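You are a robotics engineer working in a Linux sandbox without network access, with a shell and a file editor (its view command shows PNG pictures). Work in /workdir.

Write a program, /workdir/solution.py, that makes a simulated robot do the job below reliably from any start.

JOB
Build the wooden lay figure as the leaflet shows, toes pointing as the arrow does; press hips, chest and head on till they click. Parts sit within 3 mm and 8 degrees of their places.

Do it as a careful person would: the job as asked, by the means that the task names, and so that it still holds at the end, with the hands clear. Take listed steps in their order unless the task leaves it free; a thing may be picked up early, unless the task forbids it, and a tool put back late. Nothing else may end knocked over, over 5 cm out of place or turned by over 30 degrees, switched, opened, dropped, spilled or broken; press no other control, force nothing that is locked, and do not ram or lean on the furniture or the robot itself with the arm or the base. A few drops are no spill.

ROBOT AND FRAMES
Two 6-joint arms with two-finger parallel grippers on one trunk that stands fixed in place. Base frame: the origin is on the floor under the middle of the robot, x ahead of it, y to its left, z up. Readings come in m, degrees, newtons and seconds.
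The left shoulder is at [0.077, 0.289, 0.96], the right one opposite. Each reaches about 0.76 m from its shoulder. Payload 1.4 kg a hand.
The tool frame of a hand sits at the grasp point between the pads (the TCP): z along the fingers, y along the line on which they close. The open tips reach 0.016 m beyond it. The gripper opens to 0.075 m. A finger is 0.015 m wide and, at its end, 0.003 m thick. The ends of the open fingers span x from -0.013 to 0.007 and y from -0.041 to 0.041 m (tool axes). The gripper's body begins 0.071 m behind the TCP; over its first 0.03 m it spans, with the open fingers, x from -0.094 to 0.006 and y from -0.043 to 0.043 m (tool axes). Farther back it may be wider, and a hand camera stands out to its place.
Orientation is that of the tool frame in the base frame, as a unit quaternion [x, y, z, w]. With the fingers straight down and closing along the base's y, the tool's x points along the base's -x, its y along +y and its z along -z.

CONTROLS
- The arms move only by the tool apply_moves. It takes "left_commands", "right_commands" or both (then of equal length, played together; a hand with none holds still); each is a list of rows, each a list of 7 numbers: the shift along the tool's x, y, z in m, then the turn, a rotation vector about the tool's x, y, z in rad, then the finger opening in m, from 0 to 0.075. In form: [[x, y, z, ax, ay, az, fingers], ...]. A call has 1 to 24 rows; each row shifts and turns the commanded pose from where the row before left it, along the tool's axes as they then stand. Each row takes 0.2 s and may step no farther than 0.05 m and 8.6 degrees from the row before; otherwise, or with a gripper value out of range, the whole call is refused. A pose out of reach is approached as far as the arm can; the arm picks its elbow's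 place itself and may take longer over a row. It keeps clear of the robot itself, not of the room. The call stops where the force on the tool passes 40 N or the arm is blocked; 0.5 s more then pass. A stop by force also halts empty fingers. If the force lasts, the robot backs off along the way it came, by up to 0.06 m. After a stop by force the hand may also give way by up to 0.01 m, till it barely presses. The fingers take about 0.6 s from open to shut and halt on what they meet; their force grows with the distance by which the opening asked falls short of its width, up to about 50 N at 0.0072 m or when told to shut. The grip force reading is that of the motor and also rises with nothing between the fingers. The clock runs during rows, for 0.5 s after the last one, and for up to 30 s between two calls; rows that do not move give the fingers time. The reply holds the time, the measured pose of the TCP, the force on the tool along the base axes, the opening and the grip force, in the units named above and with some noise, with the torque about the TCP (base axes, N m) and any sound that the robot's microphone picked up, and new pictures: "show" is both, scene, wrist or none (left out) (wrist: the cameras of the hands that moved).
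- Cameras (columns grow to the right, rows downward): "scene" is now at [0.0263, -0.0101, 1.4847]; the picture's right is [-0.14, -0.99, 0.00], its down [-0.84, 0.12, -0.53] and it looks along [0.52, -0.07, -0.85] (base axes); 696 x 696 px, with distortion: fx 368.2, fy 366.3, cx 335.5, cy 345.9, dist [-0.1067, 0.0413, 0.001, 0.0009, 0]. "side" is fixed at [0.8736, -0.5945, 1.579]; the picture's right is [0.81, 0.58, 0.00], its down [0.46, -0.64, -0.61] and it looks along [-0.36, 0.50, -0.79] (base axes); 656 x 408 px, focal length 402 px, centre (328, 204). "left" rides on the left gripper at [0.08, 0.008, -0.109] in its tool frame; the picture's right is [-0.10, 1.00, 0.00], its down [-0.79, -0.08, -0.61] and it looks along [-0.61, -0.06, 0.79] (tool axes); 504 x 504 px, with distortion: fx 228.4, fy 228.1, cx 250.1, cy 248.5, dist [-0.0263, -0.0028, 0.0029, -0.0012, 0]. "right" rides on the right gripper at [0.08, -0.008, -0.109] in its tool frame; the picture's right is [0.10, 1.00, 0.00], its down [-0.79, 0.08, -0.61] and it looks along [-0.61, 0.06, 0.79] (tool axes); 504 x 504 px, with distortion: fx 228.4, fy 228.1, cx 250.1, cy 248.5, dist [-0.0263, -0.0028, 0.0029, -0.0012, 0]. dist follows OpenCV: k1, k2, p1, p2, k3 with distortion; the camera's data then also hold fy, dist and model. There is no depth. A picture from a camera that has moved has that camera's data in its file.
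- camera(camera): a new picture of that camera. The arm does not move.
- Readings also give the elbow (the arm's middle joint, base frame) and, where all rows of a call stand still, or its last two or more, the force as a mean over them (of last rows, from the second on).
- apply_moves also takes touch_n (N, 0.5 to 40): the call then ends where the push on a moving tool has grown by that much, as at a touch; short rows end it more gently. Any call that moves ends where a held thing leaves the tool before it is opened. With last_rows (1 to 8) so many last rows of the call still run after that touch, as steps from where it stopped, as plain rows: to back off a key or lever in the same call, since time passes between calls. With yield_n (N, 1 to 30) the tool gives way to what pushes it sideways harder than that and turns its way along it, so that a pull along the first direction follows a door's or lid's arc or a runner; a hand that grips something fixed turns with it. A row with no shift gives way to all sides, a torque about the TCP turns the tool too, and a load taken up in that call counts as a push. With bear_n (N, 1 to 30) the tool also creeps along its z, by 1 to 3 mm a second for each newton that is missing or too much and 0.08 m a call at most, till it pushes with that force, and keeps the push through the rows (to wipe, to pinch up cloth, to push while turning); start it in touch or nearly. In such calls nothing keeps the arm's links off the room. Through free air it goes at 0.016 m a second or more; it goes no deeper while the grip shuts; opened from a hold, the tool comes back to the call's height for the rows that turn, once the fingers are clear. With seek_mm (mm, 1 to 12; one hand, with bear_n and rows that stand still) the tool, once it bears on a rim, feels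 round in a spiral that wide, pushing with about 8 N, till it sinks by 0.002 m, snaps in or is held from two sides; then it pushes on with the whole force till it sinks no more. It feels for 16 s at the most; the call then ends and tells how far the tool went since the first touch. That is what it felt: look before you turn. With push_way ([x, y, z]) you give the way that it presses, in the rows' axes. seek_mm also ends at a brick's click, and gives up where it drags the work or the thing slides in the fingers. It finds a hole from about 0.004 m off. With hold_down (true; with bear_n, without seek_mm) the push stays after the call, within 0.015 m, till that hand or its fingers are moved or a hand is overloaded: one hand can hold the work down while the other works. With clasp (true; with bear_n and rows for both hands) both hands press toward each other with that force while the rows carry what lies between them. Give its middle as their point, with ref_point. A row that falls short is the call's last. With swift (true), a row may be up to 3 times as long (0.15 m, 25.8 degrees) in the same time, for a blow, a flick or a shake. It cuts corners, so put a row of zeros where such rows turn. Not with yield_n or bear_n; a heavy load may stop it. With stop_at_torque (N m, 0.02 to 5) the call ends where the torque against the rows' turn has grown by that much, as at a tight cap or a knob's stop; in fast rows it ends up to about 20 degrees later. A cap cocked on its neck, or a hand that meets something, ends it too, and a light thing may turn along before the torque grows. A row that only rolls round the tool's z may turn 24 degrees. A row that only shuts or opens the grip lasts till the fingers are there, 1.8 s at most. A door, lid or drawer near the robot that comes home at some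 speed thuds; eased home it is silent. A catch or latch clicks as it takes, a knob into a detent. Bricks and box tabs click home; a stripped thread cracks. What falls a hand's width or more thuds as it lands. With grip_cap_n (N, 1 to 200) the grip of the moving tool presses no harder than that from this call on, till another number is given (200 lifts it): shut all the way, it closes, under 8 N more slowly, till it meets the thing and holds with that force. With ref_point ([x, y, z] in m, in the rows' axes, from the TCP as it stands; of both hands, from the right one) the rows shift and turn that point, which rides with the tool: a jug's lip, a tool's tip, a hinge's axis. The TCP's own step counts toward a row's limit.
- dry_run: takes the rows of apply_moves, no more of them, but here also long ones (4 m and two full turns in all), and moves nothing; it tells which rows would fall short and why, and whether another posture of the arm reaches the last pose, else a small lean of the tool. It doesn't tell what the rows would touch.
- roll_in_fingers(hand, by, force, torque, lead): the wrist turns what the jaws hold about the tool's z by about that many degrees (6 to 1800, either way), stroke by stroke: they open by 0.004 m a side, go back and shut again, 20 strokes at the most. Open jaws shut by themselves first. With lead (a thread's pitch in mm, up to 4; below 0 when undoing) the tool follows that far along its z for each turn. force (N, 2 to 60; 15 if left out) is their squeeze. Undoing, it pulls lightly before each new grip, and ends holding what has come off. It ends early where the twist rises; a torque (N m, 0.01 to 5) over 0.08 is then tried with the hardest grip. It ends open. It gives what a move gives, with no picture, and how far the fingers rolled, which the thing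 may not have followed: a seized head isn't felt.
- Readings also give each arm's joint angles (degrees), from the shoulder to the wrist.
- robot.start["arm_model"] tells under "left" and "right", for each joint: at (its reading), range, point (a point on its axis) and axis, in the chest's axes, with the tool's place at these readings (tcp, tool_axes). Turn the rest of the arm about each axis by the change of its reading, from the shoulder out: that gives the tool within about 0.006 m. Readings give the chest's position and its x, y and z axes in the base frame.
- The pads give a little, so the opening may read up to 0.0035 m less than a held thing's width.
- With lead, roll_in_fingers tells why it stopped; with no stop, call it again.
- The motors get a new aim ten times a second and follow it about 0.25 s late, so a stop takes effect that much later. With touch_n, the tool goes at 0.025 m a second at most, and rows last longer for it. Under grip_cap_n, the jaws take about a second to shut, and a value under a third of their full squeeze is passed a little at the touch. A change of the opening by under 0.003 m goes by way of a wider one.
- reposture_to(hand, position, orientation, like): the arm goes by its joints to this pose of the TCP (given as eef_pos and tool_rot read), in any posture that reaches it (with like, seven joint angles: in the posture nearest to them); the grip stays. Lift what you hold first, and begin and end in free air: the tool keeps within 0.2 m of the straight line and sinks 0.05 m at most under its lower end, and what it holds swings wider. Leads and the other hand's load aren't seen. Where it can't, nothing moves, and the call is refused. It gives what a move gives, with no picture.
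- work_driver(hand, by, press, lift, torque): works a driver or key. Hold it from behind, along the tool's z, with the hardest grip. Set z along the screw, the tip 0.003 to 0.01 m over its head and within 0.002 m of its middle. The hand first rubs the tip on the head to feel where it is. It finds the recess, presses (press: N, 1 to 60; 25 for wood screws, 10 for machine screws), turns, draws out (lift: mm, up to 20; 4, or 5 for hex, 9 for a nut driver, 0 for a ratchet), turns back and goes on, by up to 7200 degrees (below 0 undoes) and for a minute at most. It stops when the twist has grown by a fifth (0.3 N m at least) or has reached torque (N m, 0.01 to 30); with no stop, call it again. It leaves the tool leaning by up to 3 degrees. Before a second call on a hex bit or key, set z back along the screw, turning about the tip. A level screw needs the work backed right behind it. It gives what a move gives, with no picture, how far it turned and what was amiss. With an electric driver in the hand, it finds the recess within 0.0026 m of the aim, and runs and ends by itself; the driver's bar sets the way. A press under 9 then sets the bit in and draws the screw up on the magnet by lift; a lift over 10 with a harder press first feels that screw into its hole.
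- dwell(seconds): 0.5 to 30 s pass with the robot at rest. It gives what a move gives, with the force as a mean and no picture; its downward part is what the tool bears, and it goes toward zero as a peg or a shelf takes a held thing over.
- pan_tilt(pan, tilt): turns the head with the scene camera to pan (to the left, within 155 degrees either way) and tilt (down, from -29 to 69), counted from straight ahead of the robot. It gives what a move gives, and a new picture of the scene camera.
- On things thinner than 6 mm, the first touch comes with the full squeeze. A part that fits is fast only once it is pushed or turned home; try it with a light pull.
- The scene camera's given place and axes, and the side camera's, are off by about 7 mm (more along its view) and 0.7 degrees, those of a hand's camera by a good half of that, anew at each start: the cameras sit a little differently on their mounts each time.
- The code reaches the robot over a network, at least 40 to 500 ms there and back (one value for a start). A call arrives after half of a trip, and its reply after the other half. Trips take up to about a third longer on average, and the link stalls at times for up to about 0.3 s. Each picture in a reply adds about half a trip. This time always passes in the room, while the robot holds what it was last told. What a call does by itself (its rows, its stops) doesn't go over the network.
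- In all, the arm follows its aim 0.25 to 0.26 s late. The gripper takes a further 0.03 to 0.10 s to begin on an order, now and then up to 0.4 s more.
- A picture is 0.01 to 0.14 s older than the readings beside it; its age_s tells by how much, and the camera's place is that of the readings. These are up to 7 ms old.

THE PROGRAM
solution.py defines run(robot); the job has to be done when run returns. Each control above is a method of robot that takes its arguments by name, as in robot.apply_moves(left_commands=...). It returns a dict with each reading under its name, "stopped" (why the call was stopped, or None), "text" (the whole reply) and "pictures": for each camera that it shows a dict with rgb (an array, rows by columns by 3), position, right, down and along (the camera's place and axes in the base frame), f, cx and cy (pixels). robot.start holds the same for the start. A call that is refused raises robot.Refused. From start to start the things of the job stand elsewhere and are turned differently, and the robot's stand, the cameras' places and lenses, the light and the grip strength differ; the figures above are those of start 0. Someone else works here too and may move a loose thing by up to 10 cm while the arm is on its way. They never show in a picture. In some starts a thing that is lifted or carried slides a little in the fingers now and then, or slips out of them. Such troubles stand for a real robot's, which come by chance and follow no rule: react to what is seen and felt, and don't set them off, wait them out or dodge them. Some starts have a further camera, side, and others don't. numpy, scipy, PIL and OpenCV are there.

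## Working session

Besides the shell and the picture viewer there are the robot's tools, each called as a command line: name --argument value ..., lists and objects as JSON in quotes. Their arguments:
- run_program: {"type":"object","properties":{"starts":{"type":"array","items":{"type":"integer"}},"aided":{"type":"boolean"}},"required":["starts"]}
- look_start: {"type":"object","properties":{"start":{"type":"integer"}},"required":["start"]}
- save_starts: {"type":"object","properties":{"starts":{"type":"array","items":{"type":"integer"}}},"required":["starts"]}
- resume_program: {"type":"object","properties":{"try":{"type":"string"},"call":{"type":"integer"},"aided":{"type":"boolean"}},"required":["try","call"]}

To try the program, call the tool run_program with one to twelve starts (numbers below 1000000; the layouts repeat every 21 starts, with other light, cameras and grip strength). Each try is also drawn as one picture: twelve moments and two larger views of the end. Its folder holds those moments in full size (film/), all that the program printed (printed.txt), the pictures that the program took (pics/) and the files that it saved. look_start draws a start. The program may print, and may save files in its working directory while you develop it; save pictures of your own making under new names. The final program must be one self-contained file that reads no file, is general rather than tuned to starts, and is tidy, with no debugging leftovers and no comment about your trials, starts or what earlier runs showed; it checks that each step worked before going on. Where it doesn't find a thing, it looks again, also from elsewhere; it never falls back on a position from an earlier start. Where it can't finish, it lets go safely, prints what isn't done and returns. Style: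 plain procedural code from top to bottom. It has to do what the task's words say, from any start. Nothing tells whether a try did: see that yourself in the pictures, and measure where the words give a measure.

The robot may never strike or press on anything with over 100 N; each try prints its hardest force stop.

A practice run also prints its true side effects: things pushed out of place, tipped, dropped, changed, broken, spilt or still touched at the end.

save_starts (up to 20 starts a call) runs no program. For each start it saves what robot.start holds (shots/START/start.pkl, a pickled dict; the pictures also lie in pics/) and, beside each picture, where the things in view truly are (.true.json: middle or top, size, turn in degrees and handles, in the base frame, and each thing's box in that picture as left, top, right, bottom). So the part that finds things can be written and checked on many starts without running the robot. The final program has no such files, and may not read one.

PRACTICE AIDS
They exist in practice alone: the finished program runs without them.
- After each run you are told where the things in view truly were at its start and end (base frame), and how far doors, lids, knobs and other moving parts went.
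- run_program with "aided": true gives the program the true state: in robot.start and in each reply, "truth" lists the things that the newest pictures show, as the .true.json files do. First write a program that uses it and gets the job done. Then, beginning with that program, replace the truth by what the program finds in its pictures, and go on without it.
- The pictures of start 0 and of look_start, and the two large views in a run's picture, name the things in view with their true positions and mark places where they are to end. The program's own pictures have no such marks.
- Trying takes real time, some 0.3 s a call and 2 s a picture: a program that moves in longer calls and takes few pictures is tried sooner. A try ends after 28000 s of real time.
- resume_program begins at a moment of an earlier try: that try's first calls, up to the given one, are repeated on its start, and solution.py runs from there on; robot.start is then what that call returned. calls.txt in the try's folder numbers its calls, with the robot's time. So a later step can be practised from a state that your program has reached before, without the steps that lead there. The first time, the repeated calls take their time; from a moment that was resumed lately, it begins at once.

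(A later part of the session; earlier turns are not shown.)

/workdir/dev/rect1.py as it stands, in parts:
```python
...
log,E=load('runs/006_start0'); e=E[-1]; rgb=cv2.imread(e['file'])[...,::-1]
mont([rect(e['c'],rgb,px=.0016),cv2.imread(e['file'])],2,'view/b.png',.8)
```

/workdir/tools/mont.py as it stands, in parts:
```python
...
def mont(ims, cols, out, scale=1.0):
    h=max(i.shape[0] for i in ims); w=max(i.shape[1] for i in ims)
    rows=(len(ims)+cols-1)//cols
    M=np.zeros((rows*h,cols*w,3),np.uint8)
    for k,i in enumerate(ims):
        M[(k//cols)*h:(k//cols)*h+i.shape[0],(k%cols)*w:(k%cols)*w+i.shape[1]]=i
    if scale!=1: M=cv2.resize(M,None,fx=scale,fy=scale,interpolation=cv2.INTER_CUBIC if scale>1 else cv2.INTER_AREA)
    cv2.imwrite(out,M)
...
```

```bash
cd /workdir; cat src/30_arm.py src/40_filter.py
```

```text
# ---------------------------------------------------------------------------------------------------- the arms

SHOULDER = {h: np.array([.06, .3 * SIDE[h], .96]) for h in HANDS}
LINKS = [shift(0, 0, 0), shift(.02, 0, 0), shift(0, 0, .264), shift(-.06, 0, .2449), shift(0, 0, .074), shift(0, 0, 0)]
AXES = (Z, Y, Y, Y, X, Z)
TOOL = np.array([.0439, 0, .1663])
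LOWEST, HIGHEST = np.array([-140, -85, 18, -88, -88, -118]) * DEG, np.array([140, 115, 170, 88, 88, 118]) * DEG
STIFFNESS = np.array([80., 80., 80., 10., 10., 10.])
LENS = {h: np.array([.08, .008 * SIDE[h], -.109]) for h in HANDS}
WIDEST = .075


def frames(hand, q):
    """Poses of the six joints and, last, of the tool."""
    T, out = shift(SHOULDER[hand]), []
    for j in range(6):
        T = T @ LINKS[j] @ turn(AXES[j], q[..., j])
        out.append(T)
    return np.stack(out + [T @ shift(TOOL)], -3)


def joint_twists(F):
    """For each joint, the velocity of the base frame's origin and the spin that it gives the tool."""
    spin = F[range(6), :3, AXES]
    return np.c_[np.cross(F[:6, :3, 3], spin), spin].T


def joints_for(hand, T):
    """Joint angles for tool poses; NaN where the arm is too short."""
    wrist = T[..., :3, 3] - T[..., :3, :3] @ TOOL - SHOULDER[hand]
    swing = heading(wrist)
    M = turn(Z, -swing) @ T
    pitch = wrap(np.arctan2(M[..., 0, 2], M[..., 2, 2]) - np.pi / 2) + np.pi / 2
    upper, fore, bend = LINKS[2][Z, 3], norm(LINKS[3][:3, 3]), np.arctan2(-LINKS[3][X, 3], LINKS[3][Z, 3])
    r = norm(wrist[..., :2]) - LINKS[1][X, 3] - LINKS[4][Z, 3] * np.sin(pitch)
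    z = wrist[..., Z] - LINKS[4][Z, 3] * np.cos(pitch)
    cosine = (r * r + z * z - upper ** 2 - fore ** 2) / (2 * upper * fore)
    elbow = np.arccos(np.where(abs(cosine) <= 1, cosine, np.nan))
    lift = np.arctan2(r, z) - np.arctan2(fore * np.sin(elbow), upper + fore * np.cos(elbow))
    return np.stack([swing, lift, elbow + bend, pitch - lift - elbow - bend, -np.arcsin(np.clip(M[..., 1, 2], -1, 1)),
                     np.arctan2(M[..., 1, 0], M[..., 1, 1])], -1)


def aimed(azimuth, tilt):
    """Tool orientation with the fingers tilted from straight down toward an azimuth, closing horizontally."""
    return turn(Z, azimuth) @ turn(Y, np.pi - tilt)


def slab(*sections):
    """A convex piece from sections (z, x from, x to, y from, y to) in mm; returns its corners and planes."""
    corners = np.array([(x, y, z) for z, x0, x1, y0, y1 in sections for x in (x0, x1) for y in (y0, y1)]) * MM
    return corners, facets(corners)


FINGER = [slab((16, -4, 3, 0, 2.5), (2, -11, 4, 0, 6)), slab((2, -11, 4, 0, 6), (-42, -40, 6, 0, 24)),
          slab((-42, -40, 6, 0, 24), (-60, -62, 7, 0, 28), (-70, -90, 7, 0, 28))]
HAND_BODY = [slab((-60, -94, 7, -48, 48), (-100, -94, 7, -48, 48)), slab((-100, -76, -12, -32, 32), (-200, -76, -12, -32, 32))]
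CAMERA = {h: [slab((-96, 66, 96, 8 * SIDE[h] - 13, 8 * SIDE[h] + 13), (-126, 66, 96, 8 * SIDE[h] - 13, 8 * SIDE[h] + 13)),
              slab((-110, 70, 90, -12, 12), (-170, -20, 0, -12, 12))] for h in HANDS}


def hand_pieces(hand, opening, camera=True):
    """The convex pieces (corners, planes) of a gripper in its tool frame."""
    pieces = []
    for s in (-1, 1):
        for corners, planes in FINGER:
            planes = planes * [1, s, 1, 1]
            planes[:, 3] -= planes[:, Y] * s * opening / 2
            pieces.append((corners * [1, s, 1] + [0, s * opening / 2, 0], planes))
    return pieces + HAND_BODY + (CAMERA[hand] if camera else [])


ARM_PIECES = [(1, slab((-40, -42, 42, -50, 50), (300, -42, 42, -50, 50))),
              (2, slab((-40, -60, 40, -42, 42), (30, -100, 40, -42, 42), (280, -95, -25, -42, 42))),
              (3, slab((-35, -40, 50, -45, 45), (112, -40, 50, -45, 45)))]


def arm_spheres(hand, q, opening):
    """An arm as coarse spheres, for the other arm to keep clear of."""
    F = frames(hand, q)
    side = [[(-.001, s * opening / 2, .008, .01), (-.009, s * (opening / 2 + .006), -.012, .017),
             (-.018, s * (opening / 2 + .01), -.04, .03), (-.016, s * .035, -.078, .035), (-.07, s * .035, -.078, .035)]
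            for s in (-1, 1)]
    local = [(1, chain((0, 0, 0), (0, 0, .264), .06, .06)), (2, chain((-.03, 0, .02), (-.06, 0, .245), .055, .05)),
             (3, chain((0, 0, 0), (0, 0, .074), .055, .08)), (6, chain((-.044, 0, -.1), (-.044, 0, -.16), .04, .04)),
             (6, chain(LENS[hand], (0, 0, -.165), .022, .04)), (6, np.vstack(side))]
    return np.vstack([np.c_[apply(F[i], s[:, :3]), s[:, 3]] for i, s in local])


# ---------------------------------------------------------------------------------------------------- the estimate
# The state holds six joint offsets, six joint plays and the camera's mount for each arm, the head camera's mount,
# and a small step for each thing, counted in the axes of what carries it: the room, a hand or another thing.

OFFSETS, PLAYS, MOUNTS = {'left': 0, 'right': 18}, {'left': 6, 'right': 24}, {'left': 12, 'right': 30, 'scene': 36}
PLAY = np.array([.15, .15, .15, .25, .25, .25]) * DEG


def six(at):
    return slice(at, at + 6)


def spread(mm, degrees):
    return np.r_[np.ones(3) * mm * MM, np.ones(3) * degrees * DEG]


def start_estimate():
    arm = np.r_[np.array([1.2, 1.2, 1.2, 2.5, 2.5, 3]) * DEG, PLAY, spread(4, .45)]
    world.P = np.diag(np.r_[arm, arm, spread(7, .7)] ** 2)
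    world.x = np.zeros(len(world.P))
    world.things = [new_thing(kind) for kind in KIT]


def new_thing(kind):
    world.x, world.P = np.pad(world.x, (0, 6)), np.pad(world.P, (0, 6))
    return Record(kind=kind, shape=SHAPES.get(kind), at=len(world.x) - 6, parent=None, T=np.eye(4), state='lost')


def true_joints(hand, joints=None):
    return (joints or world.joints)[hand] + world.x[six(OFFSETS[hand])] + world.x[six(PLAYS[hand])]


def pose(body, joints=None):
    """Pose of the room (None), a hand (its name) or a thing."""
    if body is None:
        return np.eye(4)
    if isinstance(body, str):
        return frames(body, true_joints(body, joints))[-1]
    return pose(body.parent, joints) @ nudged(body.T, world.x[six(body.at)])


def carried(J, at, axes, origin):
    """Adds to a Jacobian the six states that shift and turn a body along given axes."""
    J[:, six(at)] = np.block([[axes, np.cross(origin, axes.T).T], [np.zeros((3, 3)), axes]])
    return J


def jacobian(body, joints):
    """How the body's twist depends on the state."""
    if body is None or isinstance(body, str):
        J = np.zeros((6, len(world.x)))
        if body:
            J[:, six(OFFSETS[body])] = J[:, six(PLAYS[body])] = joint_twists(frames(body, true_joints(body, joints)))
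        return J
    return carried(jacobian(body.parent, joints), body.at, pose(body.parent, joints)[:3, :3], pose(body, joints)[:3, 3])


def anchor(thing, state, parent, T, sigma):
    """Starts a thing's estimate afresh at the pose T."""
    thing.state, thing.parent, thing.T = state, parent, inverse(pose(parent)) @ T
    s = six(thing.at)
    world.x[s] = world.P[s] = world.P[:, s] = 0
    loosen(thing, sigma)


def loosen(thing, sigma):
    world.P[six(thing.at), six(thing.at)] += np.diag(sigma ** 2)


def age_play(hand, travel):
    """What is known of an arm's play fades as its joints travel."""
    keep = np.exp(-norm(travel) / (25 * DEG)) * (.7 + .3 * np.exp(-abs(travel) / DEG))
    s = six(PLAYS[hand])
    world.x[s] *= keep
    world.P[s] *= keep[:, None]
    world.P[:, s] *= keep
    world.P[s, s] += np.diag((1 - keep ** 2) * PLAY ** 2)


def present():
    return [t for t in world.things if t.state != 'lost']


def place_camera(view):
    """Sets the view's camera pose, its Jacobian and the pieces that may hide things, from the state."""
    hand = view.camera if view.camera in HANDS else None
    carrier = pose(hand, view.joints)
    view.T = carrier @ nudged(world.mount[hand] if hand else view.given, world.x[six(MOUNTS[view.camera])])
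    view.J = carried(jacobian(hand, view.joints), MOUNTS[view.camera], carrier[:3, :3], view.T[:3, 3])
    view.screens = [(world.leaflet, LEAFLET)] if world.leaflet is not None else []
    for h in HANDS:
        F = frames(h, true_joints(h, view.joints))
        view.screens += [(F[-1], piece) for piece in hand_pieces(h, view.opening[h], h != hand)]
        view.screens += [(F[i], piece) for i, piece in ARM_PIECES if h != hand]


def fuse(views, sense, rounds):
    """Iterated Kalman update. sense(view, round) yields, piece by piece, what carries the piece, its points,
    the picture directions in which they were measured, the offsets found, their weights and the piece's common error."""
    start, identity = world.x.copy(), np.eye(len(world.x))
    for k in range(rounds):
        H, g = np.zeros_like(world.P), np.zeros_like(world.x)
        for view in views:
            place_camera(view)
            for relative, points, normals, offsets, weights, common in sense(view, k):
                A = np.c_[pixel_rates(view, points, normals), offsets]
                B = np.c_[normals, np.ones(len(points))] * common
                AB = (A.T * weights) @ B
                M = (A.T * weights) @ A - AB @ np.linalg.solve((B.T * weights) @ B + np.eye(3), AB.T)
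                H += relative.T @ M[:6, :6] @ relative
                g += relative.T @ M[:6, 6]
        gain = np.linalg.solve(identity + world.P @ H, world.P)
        world.x = start + gain @ (g + H @ (world.x - start))
    world.P = (gain + gain.T) / 2
    for view in views:
        place_camera(view)
```

```bash
cd /workdir; cat src/50_measure.py; cat dev/off.py dev/t1.py tools/build.py tools/mont.py
```

```text
# ---------------------------------------------------------------------------------------------------- pictures

LEAFLET = slab((0, -4, 8, -215, 215), (285, 96, 108, -215, 215))
FINGERTIP = np.array([(0, 0, 16), (0, 1.5, 16), (2.5, 0, 4), (2.5, 5.5, 4), (-8, 0, 4)]) * MM
EDGE_COLOURS = np.array([[1, 1, 0], [0, -2, .3], [-1, 1, 0]])
EDGE_SHRINK = .4


def camera_pose(picture):
    T = shift(picture['position'])
    T[:3, :3] = Rotation.from_matrix(np.array([picture['right'], picture['down'], picture['along']]).T).as_matrix()
    return T


def new_view(camera, picture):
    view = Record(camera=camera, rgb=np.ascontiguousarray(picture['rgb'], np.uint8), given=camera_pose(picture),
                  focal=np.array([picture['f'], picture.get('fy', picture['f'])]),
                  centre=np.array([picture['cx'], picture['cy']]), warp=np.array(picture.get('dist', np.zeros(5)), float),
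                  joints=dict(world.joints), opening=dict(world.opening))
    place_camera(view)
    return view


def project(view, points):
    local = (points - view.T[:3, 3]) @ view.T[:3, :3]
    x, y = (local[:, :2] / np.maximum(local[:, 2:], 1e-3)).T
    k1, k2, p1, p2 = view.warp[:4]
    r2 = np.minimum(x * x + y * y, 3)
    g = 1 + k1 * r2 + k2 * r2 * r2
    bent = np.stack([x * g + 2 * p1 * x * y + p2 * (r2 + 2 * x * x), y * g + p1 * (r2 + 2 * y * y) + 2 * p2 * x * y], 1)
    return bent * view.focal + view.centre, local[:, 2]


def to_level(view, pixels, z):
    """Where the rays of these pixels meet a level plane, at 2 m at the farthest."""
    K = np.array([[view.focal[0], 0, view.centre[0]], [0, view.focal[1], view.centre[1]], [0, 0, 1]])
    flat = cv2.undistortPoints(np.array(pixels, float).reshape(-1, 1, 2), K, view.warp)[:, 0]
    rays = unit(np.c_[flat, np.ones(len(flat))]) @ view.T[:3, :3].T
    drop = view.T[Z, 3] - z
    return view.T[:3, 3] + rays * (drop / np.maximum(-rays[:, Z], drop / 2))[:, None]


def pixel_rates(view, points, normals):
    """Pixels that each point travels along its normal for a twist of its body against the camera."""
    local = (points - view.T[:3, 3]) @ view.T[:3, :3]
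    n = normals * view.focal / local[:, 2:]
    rate = np.c_[n, -(n * local[:, :2]).sum(1) / local[:, 2]] @ view.T[:3, :3].T
    return np.c_[rate, np.cross(points, rate)]


def sample(image, pixels):
    flat = pixels.reshape(-1, 2).astype(np.float32)
    rows = np.pad(flat, ((0, -len(flat) % 1024), (0, 0))).reshape(-1, 1024, 2)
    values = cv2.remap(image, rows, None, cv2.INTER_LINEAR, borderMode=cv2.BORDER_REPLICATE)
    return values.reshape(-1, *image.shape[2:])[:len(flat)].reshape(pixels.shape[:-1] + image.shape[2:]).astype(np.float32)


def in_picture(view, pixels, border=4):
    return ((pixels > border) & (pixels < np.array(view.rgb.shape[1::-1]) - 1 - border)).all(-1)


def screened(eye, points, screens, margin):
    """Which points lie behind one of the convex pieces, seen from the eye."""
    out = np.zeros(len(points), bool)
    rays = (points - eye).T.astype(np.float32)
    for T, (_, planes) in screens:
        normals = planes[:, :3] @ T[:3, :3].T
        start = (normals @ (eye - T[:3, 3]) + planes[:, 3] - margin).astype(np.float32)
        rate = normals.astype(np.float32) @ rays
        facing = start > 0
        if facing.any():
            enter = (start[facing, None] / np.maximum(-rate[facing], 1e-9)).max(0)
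            out |= (enter < 1) & (start[~facing, None] + np.minimum(enter, 1) * rate[~facing] <= 0).all(0)
    return out


def visible(view, points, margin=1.5 * MM):
    pixels, depth = project(view, points)
    ok = in_picture(view, pixels) & (depth > .02)
    ok[ok] = ~screened(view.T[:3, 3], points[ok], view.screens, margin)
    return ok


def balance(views):
    """Takes each camera's colour cast from the grey mat in front of the robot."""
    points = grid(np.arange(.4, .65, .005), np.arange(-.2, .2, .005), [MAT_TOP])
    for camera in {v.camera for v in views}:
        colours = np.vstack([sample(v.rgb, project(v, points[visible(v, points, .01)])[0]) for v in views if v.camera == camera])
        if len(colours) > 100:
            world.tint[camera] = np.median((colours[:, 1:2] + 3) / (colours + 3), axis=0)


def tones(view, blur=.7):
    """Logarithms of the red, green and blue of a picture, without its colour cast."""
    return np.log(cv2.GaussianBlur((view.rgb + np.float32(3)) * world.tint[view.camera].astype(np.float32), (0, 0), blur))


def classify(view):
    """Gives the view a map of how much each pixel looks like light wood, dark wood, no wood and black."""
    r, g, b = cv2.split(tones(view))
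    wood = np.clip((r - b - .14) / .22, 0, 1) * np.clip((r - g) / .06, 0, 1)
    dark = np.clip((r - 2 * g + b + .1) / .11, 0, 1)
    black = np.clip((np.median(g[:len(g) // 2:4, ::4]) - g - .15) / .35, 0, 1)
    view.material = (255 * cv2.merge([wood * (1 - dark / 2), wood * (1 + dark) / 2, 1 - wood, black])).astype(np.uint8)
    return view


def outline(view, points):
    """Evenly spaced points on the outline of a convex piece, or None if it is not in the picture."""
    pixels, depth = project(view, points)
    if depth.min() < .015 or not in_picture(view, pixels).any():
        return None
    a = cv2.convexHull(pixels.astype(np.float32), returnPoints=False)[:, 0]
    b = np.roll(a, -1)
    sides = pixels[b] - pixels[a]
    lengths = norm(sides) + 1e-9
    normals = sides[:, ::-1] * [1, -1] / lengths[:, None]
    ends = np.cumsum(lengths)
    count = int(np.clip(ends[-1] / 2.5, 10, 70))
    along = (np.arange(count) + .5) * ends[-1] / count
    k = np.searchsorted(ends, along)
    part = (ends[k] - along) / lengths[k]
    part = (part / depth[a[k]] / (part / depth[a[k]] + (1 - part) / depth[b[k]]))[:, None]
    rim = points[a[k]] * part + points[b[k]] * (1 - part)
    return Record(points=rim, pixels=project(view, rim)[0], normals=normals[k], hull=pixels[a],
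                  lines=np.c_[normals, -(normals * pixels[a]).sum(1)])


def find_edges(view, pixels, normals, reach, material):
    """Offsets along the normals at which the material ends, and which of them are plain to see."""
    t = np.arange(-2 * int(reach + 3.5), 2 * int(reach + 3.5) + 1) / 2
    spots = pixels[:, None] + normals[:, None] * t[:, None]
    colour = sample(view.rgb, spots) * world.tint[view.camera] @ EDGE_COLOURS
    made = sample(view.material, spots)[..., material] / 255
    inside, outside = (made[:, :-12] + made[:, 2:-10]) / 2, (made[:, 10:-2] + made[:, 12:]) / 2
    contrast = (colour[:, 1:-11] + colour[:, 3:-9] - colour[:, 9:-3] - colour[:, 11:-1]) / 2
    slope = np.maximum(((colour[:, 5:-7] - colour[:, 7:-5]) * contrast).sum(2), 0)
    score = slope ** .35 * inside * np.maximum(inside - outside + .08, 0) * (1 - .4 * (t[6:-6] / (reach + 1)) ** 2)
    row, k = np.arange(len(pixels)), score.argmax(1)
    near = k[:, None] + np.arange(2, 11)
    step = colour[row[:, None], near - 1] - colour[row[:, None], near + 1]
    weight = np.maximum((step * contrast[row, k][:, None]).sum(2), 0) ** 2
    plain = (inside[row, k] > .5) & (inside[row, k] - outside[row, k] > .2) & (norm(contrast[row, k]) > 8)
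    return (weight * t[near]).sum(1) / (weight.sum(1) + 1e-6) + EDGE_SHRINK, plain


def find_rod(view, pixels, normals, half_width, reach):
    """Offsets of the straight ridge that a rod makes near these pixels."""
    wing = int(round(2 * half_width + 3))
    n = int(2 * reach)
    t = np.arange(-n - wing, n + wing + 1) / 2
    spots = pixels[:, None, None] + normals[:, None, None] * t[:, None, None] \
        + (normals[:, ::-1] * [1, -1])[:, None, None] * np.arange(-3, 4, 1.5)[:, None]
    across = np.lib.stride_tricks.sliding_window_view(sample(view.rgb, spots).mean(2), 2 * wing + 1, axis=1)
    left, right = across[..., :1], across[..., -1:]
    core = max(wing - 4, 1)
    score = norm(np.moveaxis(across[..., wing - core:wing + core + 1] - (left + right) / 2, 2, 3)).mean(2) \
        - .6 * norm((left - right)[..., 0])
    row = np.arange(len(pixels))
    ends = grid(np.arange(2 * n + 1), np.arange(2 * n + 1))
    lines = np.round(np.linspace(ends[:, 0], ends[:, 1], len(pixels), axis=1)).astype(int)
    k = lines[(np.clip(score, 0, 40)[row, lines].mean(1) * (1 - .3 * (norm(ends - n) / (n + 1)) ** 2)).argmax()]
    ground = left + (right - left) * np.linspace(0, 1, 2 * wing + 1)
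    weight = norm(np.swapaxes((across - ground)[row, k], 1, 2))
    weight = np.minimum(weight, .7 * weight.max(1, keepdims=True)) ** 2
    return (k - n) / 2 + weight @ np.arange(-wing, wing + 1) / 2 / (weight.sum(1) + 1e-6), score[row, k] > 9


def features(view):
    """The outlines and rods that the view should show, each with the points that nothing hides."""
    found = []
    for thing in present():
        T = pose(thing, view.joints)
        for material, points in thing.shape.pieces:
            piece = outline(view, apply(T, points))
            if piece:
                piece.thing, piece.material, piece.solid = thing, material, material != BARE
                piece.ceiling = T[Z, 3] + thing.shape.height - MM if thing.kind == 'stand' else np.inf
                found.append(piece)
        for a, b, radius in thing.shape.rods:
            ends, depth = project(view, apply(T, np.array([a, b])))
            count = int(min(norm(ends[1] - ends[0]) / 8, 20))
            if count > 1 and depth.min() > .02:
                points = apply(T, np.linspace(a, b, 2 * count + 1)[1::2])
                pixels = project(view, points)[0]
                found.append(Record(thing=thing, material=None, solid=False, points=points, pixels=pixels,
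                                    normals=unit(np.gradient(pixels, axis=0))[:, ::-1] * [1, -1],
                                    half_width=radius * view.focal[0] / depth.mean()))
    if not found:
        return []
    points, pixels = np.vstack([f.points for f in found]), np.vstack([f.pixels for f in found])
    owner = np.repeat(np.arange(len(found)), [len(f.points) for f in found])
    clear = visible(view, points)
    for i, piece in enumerate(found):
        if piece.solid:
            near = clear & (owner != i) & (points[:, Z] < piece.ceiling) \
                & ((pixels > piece.hull.min(0) - 3) & (pixels < piece.hull.max(0) + 3)).all(1)
            clear[near] = (pixels[near] @ piece.lines[:, :2].T + piece.lines[:, 2]).max(1) > 2.5
    for i, f in enumerate(found):
        f.points, f.pixels, f.normals = (a[clear[owner == i]] for a in (f.points, f.pixels, f.normals))
    return [f for f in found if len(f.points) > 2]


def fingertips(view):
    """The outlines of the camera's own fingertips, which tell where the camera sits on the hand."""
    found = []
    for s in (-1, 1):
        T = pose(view.camera, view.joints) @ shift(0, s * view.opening[view.camera] / 2, 0)
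        tip = outline(view, apply(T, FINGERTIP * [1, s, 1]))
        keep = apply(inverse(T), tip.points)[:, Z] > FINGERTIP[:, Z].min() + MM
        found.append(Record(thing=view.camera, material=BLACK, points=tip.points[keep], pixels=tip.pixels[keep],
                            normals=tip.normals[keep]))
    return found


def fit_outlines(views, with_fingertips=False, rounds=5):
    """Updates the estimate from the views, and notes in each how much of every thing it showed and how well it fitted."""
    def sense(view, k):
        view.shown, view.fitted = np.zeros((2, len(world.x)))
        for f in features(view) + (fingertips(view) if with_fingertips else []):
            relative = jacobian(f.thing, view.joints) - view.J
            rates = pixel_rates(view, f.points, f.normals) @ relative
            doubt = np.sqrt(((rates @ world.P) * rates).sum(1).mean())
            reach = max(2., min(2.5 * doubt, 14) * .55 ** k)
            if f.material is None:
                offsets, plain = find_rod(view, f.pixels, f.normals, f.half_width, reach)
            else:
                offsets, plain = find_edges(view, f.pixels, f.normals, reach, f.material)
            if f.material in (LIGHT, DARK):
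                view.shown[f.thing.at] += len(plain)
                view.fitted[f.thing.at] += (plain & (abs(offsets) < 1.2)).sum()
            if plain.sum() > max(2, .25 * len(plain)):
                weights = plain / (1 + (3 * offsets / reach) ** 2) / (.2 * reach) ** 2 / np.sqrt(max(1, plain.sum() / 6))
                yield relative, f.points, f.normals, offsets, weights, np.array([.2, .2, .3 * (f.material is not None)])
    fuse(views, sense, rounds)


def support(thing, views):
    """How many outline points of the thing the views showed, and the share of them that fitted."""
    shown = sum(v.shown[thing.at] for v in views)
    return shown, sum(v.fitted[thing.at] for v in views) / max(shown, 1)

# offline helpers for old logs
import sys; sys.path.insert(0,'/workdir/dev'); sys.path.insert(0,'/workdir/tools')
import core; from core import *; from mont import mont, crop
import pickle, time
cv2.setNumThreads(1)
np.set_printoptions(precision=2, suppress=True, linewidth=200)
KIND={'figure stand':'stand','waist ball':'waist','wooden foot':'foot','wooden shin':'shin','knee ball':'knee','wooden thigh':'thigh','wooden upper arm':'upper arm','wooden forearm':'forearm','wooden hand':'hand'}
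def readpose(r,h):
    T=shift(r[h+'_eef_pos']); T[:3,:3]=Rotation.from_quat(r[h+'_tool_rot']).as_matrix(); return T
def setstate(r):
    for h in HANDS:
        q=joints_for(h,readpose(r,h))
        if h in world.joints: age_play(h,q-world.joints[h])
        world.joints[h]=q; world.opening[h]=r[h+'_opening']
def begin(run):
    log=pickle.load(open(run+'/log.pkl','rb')); start_estimate(); world.joints={}; world.opening={}; world.leaflet=None
    world.tint={c:np.ones(3) for c in MOUNTS}; world.mount={h:inverse(readpose(log[0],h))@camera_pose(log[0]['pictures'][h]) for h in HANDS}
    E=[dict(cam=c,tag=e['tag'],state=e['state'],c=p,file=run+'/'+p['file']) for e in log for c,p in e['pictures'].items() if c!='side']
    return log,E
def mk(e):
    setstate(e['state']); v=new_view(e['cam'],dict(e['c'],rgb=cv2.imread(e['file'])[...,::-1])); v.file=e['file']; return v
def truth_pose(t):
    k=KIND[t['name']]; T=on_plane(t['centre'][0],t['centre'][1],t['yaw']*DEG,t['foot_top_z'][0])
    return k,T@shift(0,.009,0) if k=='foot' else T
def draw(v,k=1.5,screens=False,things=True,gamma=.7):
    im=cv2.resize((255*(v.rgb[...,::-1]/255.)**gamma).astype(np.uint8),None,fx=k,fy=k,interpolation=cv2.INTER_CUBIC)
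    P=lambda uv:np.round(((np.clip(uv,-3000,3000)+.5)*k-.5)*16).astype(np.int32)
    if things:
        for f in features(v):
            for p in P(f.pixels): cv2.circle(im,tuple(int(a) for a in p),10,(0,255,0) if f.material is not None else (255,0,255),-1,cv2.LINE_AA,4)
    if screens:
        for T,(c,pl) in v.screens:
            uv,z=project(v,apply(T,c))
            if z.min()>.01: cv2.polylines(im,[cv2.convexHull(P(uv))],True,(0,255,255),1,cv2.LINE_AA,4)
    return im[::-1,::-1].copy() if v.camera!='scene' else im
def calib0():
    import lib0
    log,E=begin('runs/004_start0'); used=set()
    for k,T in [truth_pose(t) for t in log[0]['truth']]+[('hips',on_plane(.4422,-.1827,89.6*DEG)),('head',on_plane(.5386,-.4206,0)),('chest',on_plane(.541,-.4947,15.5*DEG))]:
        t=[t for t in world.things if t.kind==k and t.state=='lost'][0]; anchor(t,'loose',None,T,spread([.4,.4,.1],[.1,.1,.5]))
    for h in HANDS: s=six(OFFSETS[h]); world.x[s]=lib0.OFF[h]; world.P[s,s]=np.eye(6)*(.4*DEG)**2
    E=[e for e in E if e['tag']=='cal']; balance([mk(e) for e in E[::3]]); V=[]
    for e in E:
        v=classify(mk(e)); fit_outlines([v],FING); V.append(v)
    return V
FING=False
from off import *
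t=time.time(); V=calib0(); print(time.time()-t,world.tint)
for h in HANDS: print(h,world.x[six(OFFSETS[h])]/DEG,world.x[six(MOUNTS[h])]*[1e3,1e3,1e3,57,57,57],np.sqrt(np.diag(world.P)[six(MOUNTS[h])])*1e3)
print([(round(v.fitted.sum()/v.shown.sum(),2)) for v in V])
log=pickle.load(open('runs/006_start0/log.pkl','rb')); run='runs/006_start0'
E=[dict(cam=c,tag=e['tag'],state=e['state'],c=p,file=run+'/'+p['file']) for e in log for c,p in e['pictures'].items() if c!='side']
ims=[]
for e in [e for e in E if e['tag']=='gr' and e['cam']=='left']:
    v=classify(mk(e)); fit_outlines([v]); ims.append(draw(v,1.6,True)[60:600,200:806])
ims.append(draw(mk(E[0]),.87,True)[:540])
mont(ims,3,'view/a.png',.9)
import glob,sys
src=''.join(open(f).read() for f in sorted(glob.glob('/workdir/src/*.py')))
open('/workdir/dev/core.py','w').write(src.rstrip()+'\n')
import sys, cv2, numpy as np
def mont(ims, cols, out, scale=1.0):
    h=max(i.shape[0] for i in ims); w=max(i.shape[1] for i in ims)
    rows=(len(ims)+cols-1)//cols
    M=np.zeros((rows*h,cols*w,3),np.uint8)
    for k,i in enumerate(ims):
        M[(k//cols)*h:(k//cols)*h+i.shape[0],(k%cols)*w:(k%cols)*w+i.shape[1]]=i
    if scale!=1: M=cv2.resize(M,None,fx=scale,fy=scale,interpolation=cv2.INTER_CUBIC if scale>1 else cv2.INTER_AREA)
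    cv2.imwrite(out,M)
def crop(f, cx, cy, r, size=380, flip=True, gamma=1.0):
    im=cv2.imread(f) if isinstance(f,str) else f
    if flip: im=im[::-1,::-1]
    im=cv2.copyMakeBorder(im,r,r,r,r,0); cx=int(cx); cy=int(cy)
    c=im[cy:cy+2*r,cx:cx+2*r]
    if gamma!=1: c=(255*(c/255.)**gamma).astype(np.uint8)
    return cv2.resize(c,(size,size),interpolation=cv2.INTER_CUBIC)
```

```bash
cd /workdir; cat solution.py; cat dev/lib0.py; ls runs/006_start0 runs/004_start0 | head -60; ls shots/0 shots/0/pics; cat shots/0/pics/000_scene.true.json | head -c 2500
```

```text
import sys; sys.path.insert(0,'/workdir/dev')
from lib0 import *
import os
np.set_printoptions(precision=4, suppress=True, linewidth=200)
PARK={h:(np.array([.25,-.45*SIDE[h],.98]),tool_frame(-35*SIDE[h],0)) for h in SIDE}
class Wrap:
    def __init__(s,robot):
        s.robot=robot; s.start=robot.start; s.C={h:[np.array(robot.start[h+'_eef_pos']),Rot.from_quat(robot.start[h+'_tool_rot']).as_matrix()] for h in SIDE}; s.rec=[]
    def camera(s,**k): return s.robot.camera(**k)
    def apply_moves(s,**k):
        r=s.robot.apply_moves(**k)
        for h in SIDE:
            for row in k.get(h+'_commands',[]):
                p,R=s.C[h]; s.C[h]=[p+R@row[:3],R@Rot.from_rotvec(row[3:6]).as_matrix()]
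        s.rec.append(dict(k=k,C={h:list(c) for h,c in s.C.items()},r={a:b for a,b in r.items() if a not in('pictures','truth')},tag=S.get('tag')))
        pickle.dump(s.rec,open('rec.pkl','wb')); return r
def cmd(h,poses,still=1):
    w=S['robot']; return send(h,rows_of([tuple(w.C[h])]+poses,S['open'][h])+[[0]*6+[S['open'][h]]]*still)
def run(robot):
    w=Wrap(robot); init(w); note(robot.start,'start'); rng=np.random.default_rng(0)
    print(os.popen('ps aux --sort=-rss | head -8; nproc').read())
    for h in SIDE: jmove(h,*PARK[h])
    h='right'
    for name,p,R in (('A',np.array([.43,-.02,1.0]),tool_frame(35,40)),):
        jmove(h,np.array([.36,-.3,1.0]),tool_frame(0,30)); jmove(h,p,R); p,R=w.C[h]; q0=ik(h,p,R)
        for j in range(6):
            S['tag']=f'joint{j}'
            st=np.radians([.12,.12,.12,.35,.35,.5][j])
            for k in [1,2,3,4,5,6,5,4,3,2,1,0,-1,-2,-3]:
                q=q0.copy(); q[j]+=k*st; cmd(h,[fk(h,q)])
            q0=q
        S['tag']='dither'
        for k in range(8):
            q=q0+np.radians(rng.normal(size=6))*.6; A=np.radians([.5,.5,.5,1.2,1.2,1.5])
            cmd(h,[fk(h,q+A*a) for a in (1,1,-.8,-.8,.6,.6,-.45,-.45,.3,.3,-.15,-.15,0)])
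        S['tag']='plain'
        for k in range(8): cmd(h,[fk(h,q0+np.radians(rng.normal(size=6))*1.5)])
        S['tag']='wait'
        for k in range(2): cmd(h,[],4)
    S['tag']='views'
    jmove('left',np.array([.36,.3,1.0]),tool_frame(0,30))
    D=np.array([.40,-.08,1.05]); Ro=tool_frame(-70,60); tj('left',D+[-.075,.23,.03]-Ro@CAM_AT['left'],Ro)
    for R,op in ((tool_frame(15,60),.03),(tool_frame(15,30),.075),(tool_frame(60,80),.075),(tool_frame(15,60,-85),.04),(tool_frame(15,60,85),.04)):
        tj(h,D,R,op); grip(h,op); shot('left','gr'); shot('right','gr')
    jmove('left',np.array([.36,.3,1.0]),tool_frame(0,30)); jmove('left',*PARK['left'])
    S['tag']='stand'
    t=[t for t in S['log'][0]['truth'] if 'stand' in t['name']][0]; c=np.array(t['centre'][:2]+[.888]); e=rot(UP,t['yaw'])[:,0]; c=c+.018*e*(-1 if e[0]>0 else 1)
    R=tool_frame(45,45); p=c-.006*R[:,2]
    tj(h,p+[0,0,.06],R,.03); tl(h,p,R,step=.02); shot(h,'st'); r=grip(h,0.); r=grip(h,0.); print(r['text']); shot(h,'st')
    tl(h,p+[0,0,.02],R,step=.01); shot(h,'st'); print(S['r']['text'])
    R2=tool_frame(5,45); p2=c+[-.01,-.075,0]-.006*R2[:,2]
    tl(h,p2+[0,0,.02],R2,step=.015,turn=4); shot(h,'st'); tl(h,p2,R2,step=.005); shot(h,'st'); r=grip(h,.03); tl(h,p2+[0,0,.06],R2); shot(h,'st')
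    jmove(h,np.array([.36,-.3,1.0]),tool_frame(0,30))
    p0,R0=pose(h)
    for P,R in (([.2,-.1,.76],tool_frame(0,0)),([.24,-.1,.76],tool_frame(0,0)),([.28,-.1,.76],tool_frame(0,0)),([.28,-.1,.76],tool_frame(0,20)),([.32,-.1,.76],tool_frame(30,25)),([.388,-.069,.76],tool_frame(50,25)),([.25,-.3,.76],tool_frame(0,0)),([.3,-.3,.76],tool_frame(0,0)),([.25,-.5,.76],tool_frame(-40,0))):
        print(P,ik(h,np.array(P),R) is not None,robot.dry_run(right_commands=rows_of([(p0,R0),(np.array(P)+[0,0,.2],R),(np.array(P),R)],.03))['text'])
    jmove(h,*PARK[h]); note(robot.pan_tilt(pan=-5,tilt=55),'end')
import numpy as np, cv2, pickle, time
from scipy.spatial.transform import Rotation as Rot
UP = np.array([0., 0., 1.])
SIDE = {'left': -1, 'right': 1}
L1, L2, BEND, L3 = .264, .2521, np.radians(13.77), .074
TOOL = np.array([.0439, 0, .1663])
LO = np.radians([-148, -88, 2, -88, -88, -118]); HI = np.radians([148, 118, 175, 88, 88, 118])
CAM_AT = {'left': np.array([.08, .008, -.109]), 'right': np.array([.08, -.008, -.109])}
def unit(v):
    v = np.asarray(v, float); return v / np.linalg.norm(v, axis=-1, keepdims=True)
def rot(axis, deg):
    return Rot.from_rotvec(unit(axis) * np.radians(deg)).as_matrix()
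def base(h): return np.array([.06, -.3 * SIDE[h], .96])
def fk(h, q):
    R1 = Rot.from_euler('z', q[0]).as_matrix(); phi = q[1] + q[2] + q[3]
    r = .02 + L1*np.sin(q[1]) + L2*np.sin(q[1]+q[2]-BEND) + L3*np.sin(phi)
    z = L1*np.cos(q[1]) + L2*np.cos(q[1]+q[2]-BEND) + L3*np.cos(phi)
    R = R1 @ Rot.from_euler('YXZ', [phi, q[4], q[5]]).as_matrix()
    return base(h) + R1 @ [r, 0, z] + R @ TOOL, R
def ik(h, p, R):
    W = p - R @ TOOL - base(h)
    a1 = np.arctan2(W[1], W[0]); M = Rot.from_euler('z', -a1).as_matrix() @ R
    a5 = -np.arcsin(np.clip(M[1, 2], -1, 1)); phi = np.arctan2(M[0, 2], M[2, 2]); a6 = np.arctan2(M[1, 0], M[1, 1])
    if phi < -np.pi/2: phi += 2*np.pi
    r = np.hypot(W[0], W[1]) - .02 - L3*np.sin(phi); z = W[2] - L3*np.cos(phi)
    c = (r*r + z*z - L1*L1 - L2*L2) / (2*L1*L2)
    if abs(c) > 1: return None
    e = np.arccos(c); q2 = np.arctan2(r, z) - np.arctan2(L2*np.sin(e), L1 + L2*np.cos(e))
    q = np.array([a1, q2, e + BEND, phi - q2 - e - BEND, a5, a6])
    return q if np.all(q > LO) and np.all(q < HI) else None
def tool_frame(az, tilt, roll=0):
    return rot(UP, az) @ rot([0, 1, 0], 180 - tilt) @ rot(UP, roll)
S = {'log': [], 'npic': 0}
def init(robot):
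    S['robot'] = robot; S['r'] = robot.start; S['open'] = {h: robot.start[h+'_opening'] for h in SIDE}
    S['open'] = {h: min(.075, v) for h, v in S['open'].items()}
def note(r, tag):
    if 'time' in r: S['r'] = r
    e = {k: v for k, v in r.items() if k not in ('pictures', 'text')}; e['tag'] = tag; e['pictures'] = {}
    e['state'] = {k: v for k, v in S['r'].items() if k not in ('pictures', 'text', 'truth', 'arm_model')}
    for c, p in (r.get('pictures') or {}).items():
        n = f"p{S['npic']:03d}_{c}_{tag}.png"; S['npic'] += 1
        cv2.imwrite(n, p['rgb'][..., ::-1]); e['pictures'][c] = dict({k: v for k, v in p.items() if k != 'rgb'}, file=n)
    S['log'].append(e); pickle.dump(S['log'], open('log.pkl', 'wb'))
    return r
def pose(h):
    r = S['r']; return np.array(r[h+'_eef_pos']), Rot.from_quat(r[h+'_tool_rot']).as_matrix()
def joints(h):
    a = np.array(S['r'][h+'_joint angles']); s = SIDE[h]
    return np.radians([s*a[0], a[1], a[3], a[4], s*(a[5]-90), s*a[6]])
def rows_of(poses, op):
    out = []
    for (p0, R0), (p1, R1) in zip(poses, poses[1:]):
        out.append([*map(float, R0.T @ (p1 - p0)), *map(float, Rot.from_matrix(R0.T @ R1).as_rotvec()), float(op)])
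    return out
def send(h, rows, tag='mv', **kw):
    for i in range(0, len(rows), 24):
        r = note(S['robot'].apply_moves(**{h+'_commands': rows[i:i+24]}, **kw), tag)
        if r['stopped']: print('stopped', tag, r['stopped']); break
    return r
def jmove(h, p, R, op=None, step=.045, turn=8.):
    if op is not None: S['open'][h] = op
    q0 = joints(h); q1 = ik(h, np.asarray(p), R)
    if q1 is None: print('no ik', h, p); return None
    for n in range(1, 200):
        P = [pose(h)] + [fk(h, q0 + (q1-q0)*k/n) for k in range(1, n+1)]
        rows = np.array(rows_of(P, S['open'][h]))
        if np.linalg.norm(rows[:, :3], axis=1).max() < step and np.linalg.norm(rows[:, 3:6], axis=1).max() < np.radians(turn): break
    return send(h, rows.tolist())
def lmove(h, p, R=None, op=None, step=.04, turn=7., still=0, **kw):
    if op is not None: S['open'][h] = op
    p0, R0 = pose(h); R = R0 if R is None else R
    w = Rot.from_matrix(R0.T @ R).as_rotvec()
    n = int(max(1, np.ceil(np.linalg.norm(p - p0)/step), np.ceil(np.degrees(np.linalg.norm(w))/turn)))
    P = [(p0 + (p-p0)*k/n, R0 @ Rot.from_rotvec(w*k/n).as_matrix()) for k in range(n+1)]
    return send(h, rows_of(P, S['open'][h]) + [[0]*6 + [S['open'][h]]]*still, **kw)
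def grip(h, op, **kw):
    S['open'][h] = op
    return send(h, [[0]*6 + [op]], tag='grip', **kw)
def shot(c, tag='pic'):
    return note(S['robot'].camera(camera=c), tag)['pictures'][c]
def KD(c):
    return np.array([[c['f'], 0, c['cx']], [0, c.get('fy', c['f']), c['cy']], [0, 0, 1.]]), np.array(c.get('dist', [0]*5), float)
def cam_R(c): return np.array([c['right'], c['down'], c['along']], float).T
def project(c, P):
    K, D = KD(c); X = (np.atleast_2d(P) - c['position']) @ cam_R(c)
    return cv2.projectPoints(X.astype(float), np.zeros(3), np.zeros(3), K, D)[0][:, 0]
def ray(c, uv):
    K, D = KD(c); n = cv2.undistortPoints(np.array(uv, float).reshape(-1, 1, 2), K, D)[:, 0]
    return unit(np.c_[n, np.ones(len(n))] @ cam_R(c).T)
def on_plane(c, uv, z):
    d = ray(c, uv); p = np.array(c['position']); return p + d * ((z - p[2]) / d[:, 2])[:, None]
# dev-only: calibration of start 0
OFF = {'left': np.array([.0076,.0232,-.0146,.0353,.0036,.061]), 'right': np.array([.0005,-.0036,.015,-.0378,-.0038,.018])}
def to_read(h, p, R):
    q = ik(h, np.asarray(p), R)
    if q is None: print('no ik', h, p); return None
    return fk(h, q - OFF[h])
def true_pose(h):
    q = ik(h, *pose(h)); return fk(h, q + OFF[h])
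def tj(h, p, R, op=None):
    t = to_read(h, p, R)
    return t and jmove(h, *t, op)
def tl(h, p, R, op=None, tol=.0012, n=3, **kw):
    t = to_read(h, p, R)
    if not t: return None
    for k in range(n):
        r = lmove(h, *t, op, **kw)
        if r['stopped'] or np.linalg.norm(pose(h)[0] - t[0]) < tol: break
    return r
runs/004_start0:
cal.pkl
calls.txt
film
film.png
log.pkl
p000_scene_start.png
p001_right_start.png
p002_left_start.png
p003_side_start.png
p004_scene_scene.png
p005_left_cal.png
p006_left_cal.png
p007_left_cal.png
p008_left_cal.png
p009_left_cal.png
p010_left_cal.png
p011_left_cal.png
p012_left_cal.png
p013_left_cal.png
p014_left_cal.png
p015_left_cal.png
p016_left_cal.png
p017_left_cal.png
p018_left_cal.png
p019_left_cal.png
p020_left_cal.png
p021_right_cal.png
p022_right_cal.png
p023_right_cal.png
p024_right_cal.png
p025_right_cal.png
p026_right_cal.png
p027_right_cal.png
p028_right_cal.png
p029_right_cal.png
p030_right_cal.png
p031_right_cal.png
p032_right_cal.png
p033_right_cal.png
p034_right_cal.png
p035_right_cal.png
p036_right_cal.png
p037_left_grip.png
p038_left_grip.png
p039_left_grip.png
p040_left_grip.png
p041_right_grip.png
p042_right_grip.png
p043_right_grip.png
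p044_scene_grip.png
pics
printed.txt
solution.py

runs/006_start0:
calls.txt
film
film.png
log.pkl
shots/0:
pics
start.pkl

shots/0/pics:
000_left.json
000_left.png
000_left.true.json
000_right.json
000_right.png
000_right.true.json
000_scene.json
000_scene.png
000_scene.true.json
000_side.json
000_side.png
000_side.true.json
{"time_s": 0.0, "things": [{"name": "figure stand", "centre": [0.558, 0.063, 0.82], "size": [0.124, 0.124, 0.163], "yaw": 174.0, "tilt": 0, "foot_top_z": [0.739, 0.902], "box": [254, 277, 305, 349]}, {"name": "waist ball", "centre": [0.474, -0.109, 0.746], "size": [0.027, 0.027, 0.014], "yaw": 147.0, "tilt": 0, "foot_top_z": [0.739, 0.753], "box": [349, 341, 360, 351]}, {"name": "wooden foot", "centre": [0.448, 0.022, 0.745], "size": [0.018, 0.042, 0.013], "yaw": -137.0, "tilt": 0, "foot_top_z": [0.739, 0.752], "box": [293, 356, 307, 371]}, {"name": "wooden shin", "centre": [0.455, 0.082, 0.763], "size": [0.017, 0.017, 0.049], "yaw": 85.0, "tilt": 0, "foot_top_z": [0.739, 0.788], "box": [270, 351, 277, 366]}, {"name": "knee ball", "centre": [0.453, -0.067, 0.746], "size": [0.018, 0.018, 0.014], "yaw": 142.0, "tilt": 0, "foot_top_z": [0.739, 0.753], "box": [334, 352, 341, 359]}, {"name": "wooden thigh", "centre": [0.462, 0.282, 0.766], "size": [0.022, 0.022, 0.054], "yaw": -128.0, "tilt": 0, "foot_top_z": [0.739, 0.793], "box": [177, 357, 193, 375]}, {"name": "wooden upper arm", "centre": [0.402, -0.265, 0.76], "size": [0.016, 0.016, 0.042], "yaw": 102.0, "tilt": 0, "foot_top_z": [0.739, 0.781], "box": [422, 355, 432, 368]}, {"name": "wooden forearm", "centre": [0.68, -0.273, 0.756], "size": [0.014, 0.014, 0.035], "yaw": 101.0, "tilt": 0, "foot_top_z": [0.739, 0.774], "box": [399, 267, 405, 279]}, {"name": "wooden hand", "centre": [0.734, -0.27, 0.753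], "size": [0.018, 0.013, 0.029], "yaw": -39.0, "tilt": 0, "foot_top_z": [0.739, 0.768], "box": [394, 255, 399, 264]}, {"name": "wooden foot", "centre": [0.625, -0.253, 0.745], "size": [0.018, 0.042, 0.013], "yaw": -4.0, "tilt": 0, "foot_top_z": [0.739, 0.752], "box": [391, 289, 406, 296]}, {"name": "wooden shin", "centre": [0.697, -0.132, 0.763], "size": [0.017, 0.017, 0.049], "yaw": 93.0, "tilt": 0, "foot_top_z": [0.739, 0.788], "box": [346, 263, 352, 280]}, {"name": "knee ball", "centre": [0.388, -0.069, 0.746], "size": [0.018, 0.018, 0.014], "yaw": 2.0, "tilt": 0, "foot_top_z": [0.739, 0.753], "box": [339, 377, 346, 384]}, {"name": "wooden thigh", "centre": [0.468, 0.19, 0.766], "size": [0.022, 0.022, 0.054], "yaw": 153.0, "tilt": 0, "foot_top_z": [0.739, 0.793], "box": [220, 353, 231, 367]}, {"name": "wooden upper arm", "centre": [0.405, -0.353, 0.76], "size": [0.016, 0.016, 0.042], "yaw": 118.0, "tilt": 0, "foot_top_z": [0.739, 0.781], "box": [458, 349, 468, 363]}, {"name": "wooden forearm", "centre": [0.
```

View /workdir/start0/pics/000_scene.png

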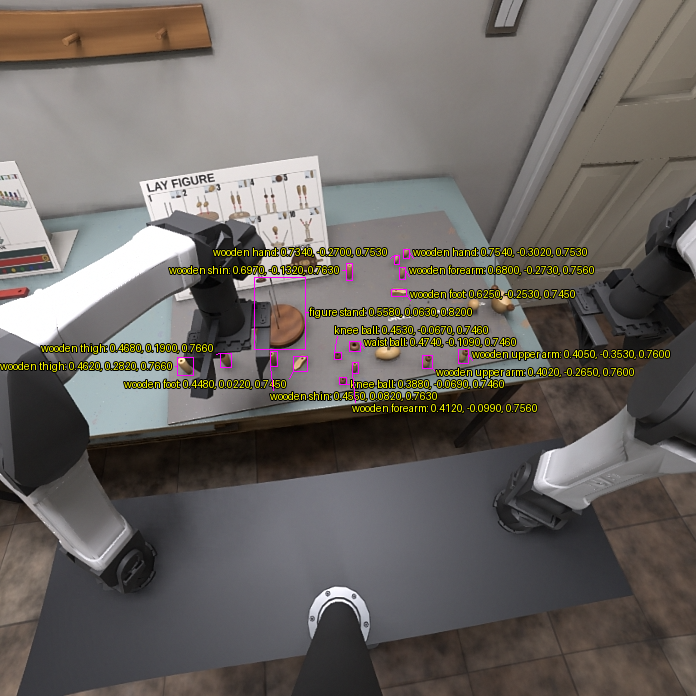

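View /workdir/start0/pics/000_side.png

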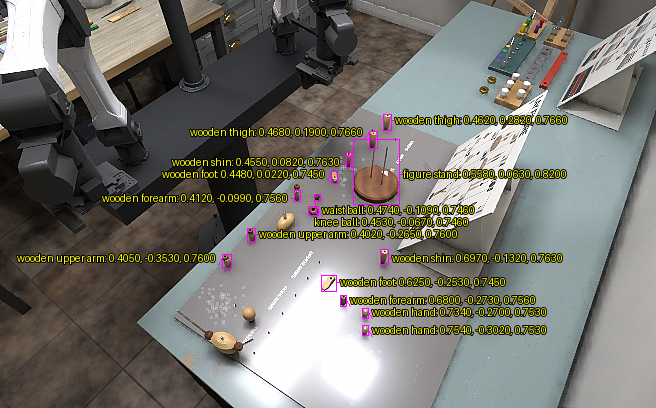

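```bash
cd /workdir; python - <<'E'
import sys; sys.path.insert(0,'tools'); from mont import *
ims=[cv2.imread(f'shots/{i}/pics/000_scene.png')[90:480,40:640] for i in range(20)]
for i,m in enumerate(ims): cv2.putText(m,str(i),(5,25),0,.9,(0,255,255),2)
mont(ims[:12],3,'view/a.png',1); mont(ims[12:],3,'view/b.png',1)
E
ls pics | head; ls view
```

```text
a.png
b.png
c.png
leaf.png
m0.png
m1.png
m2.png
```

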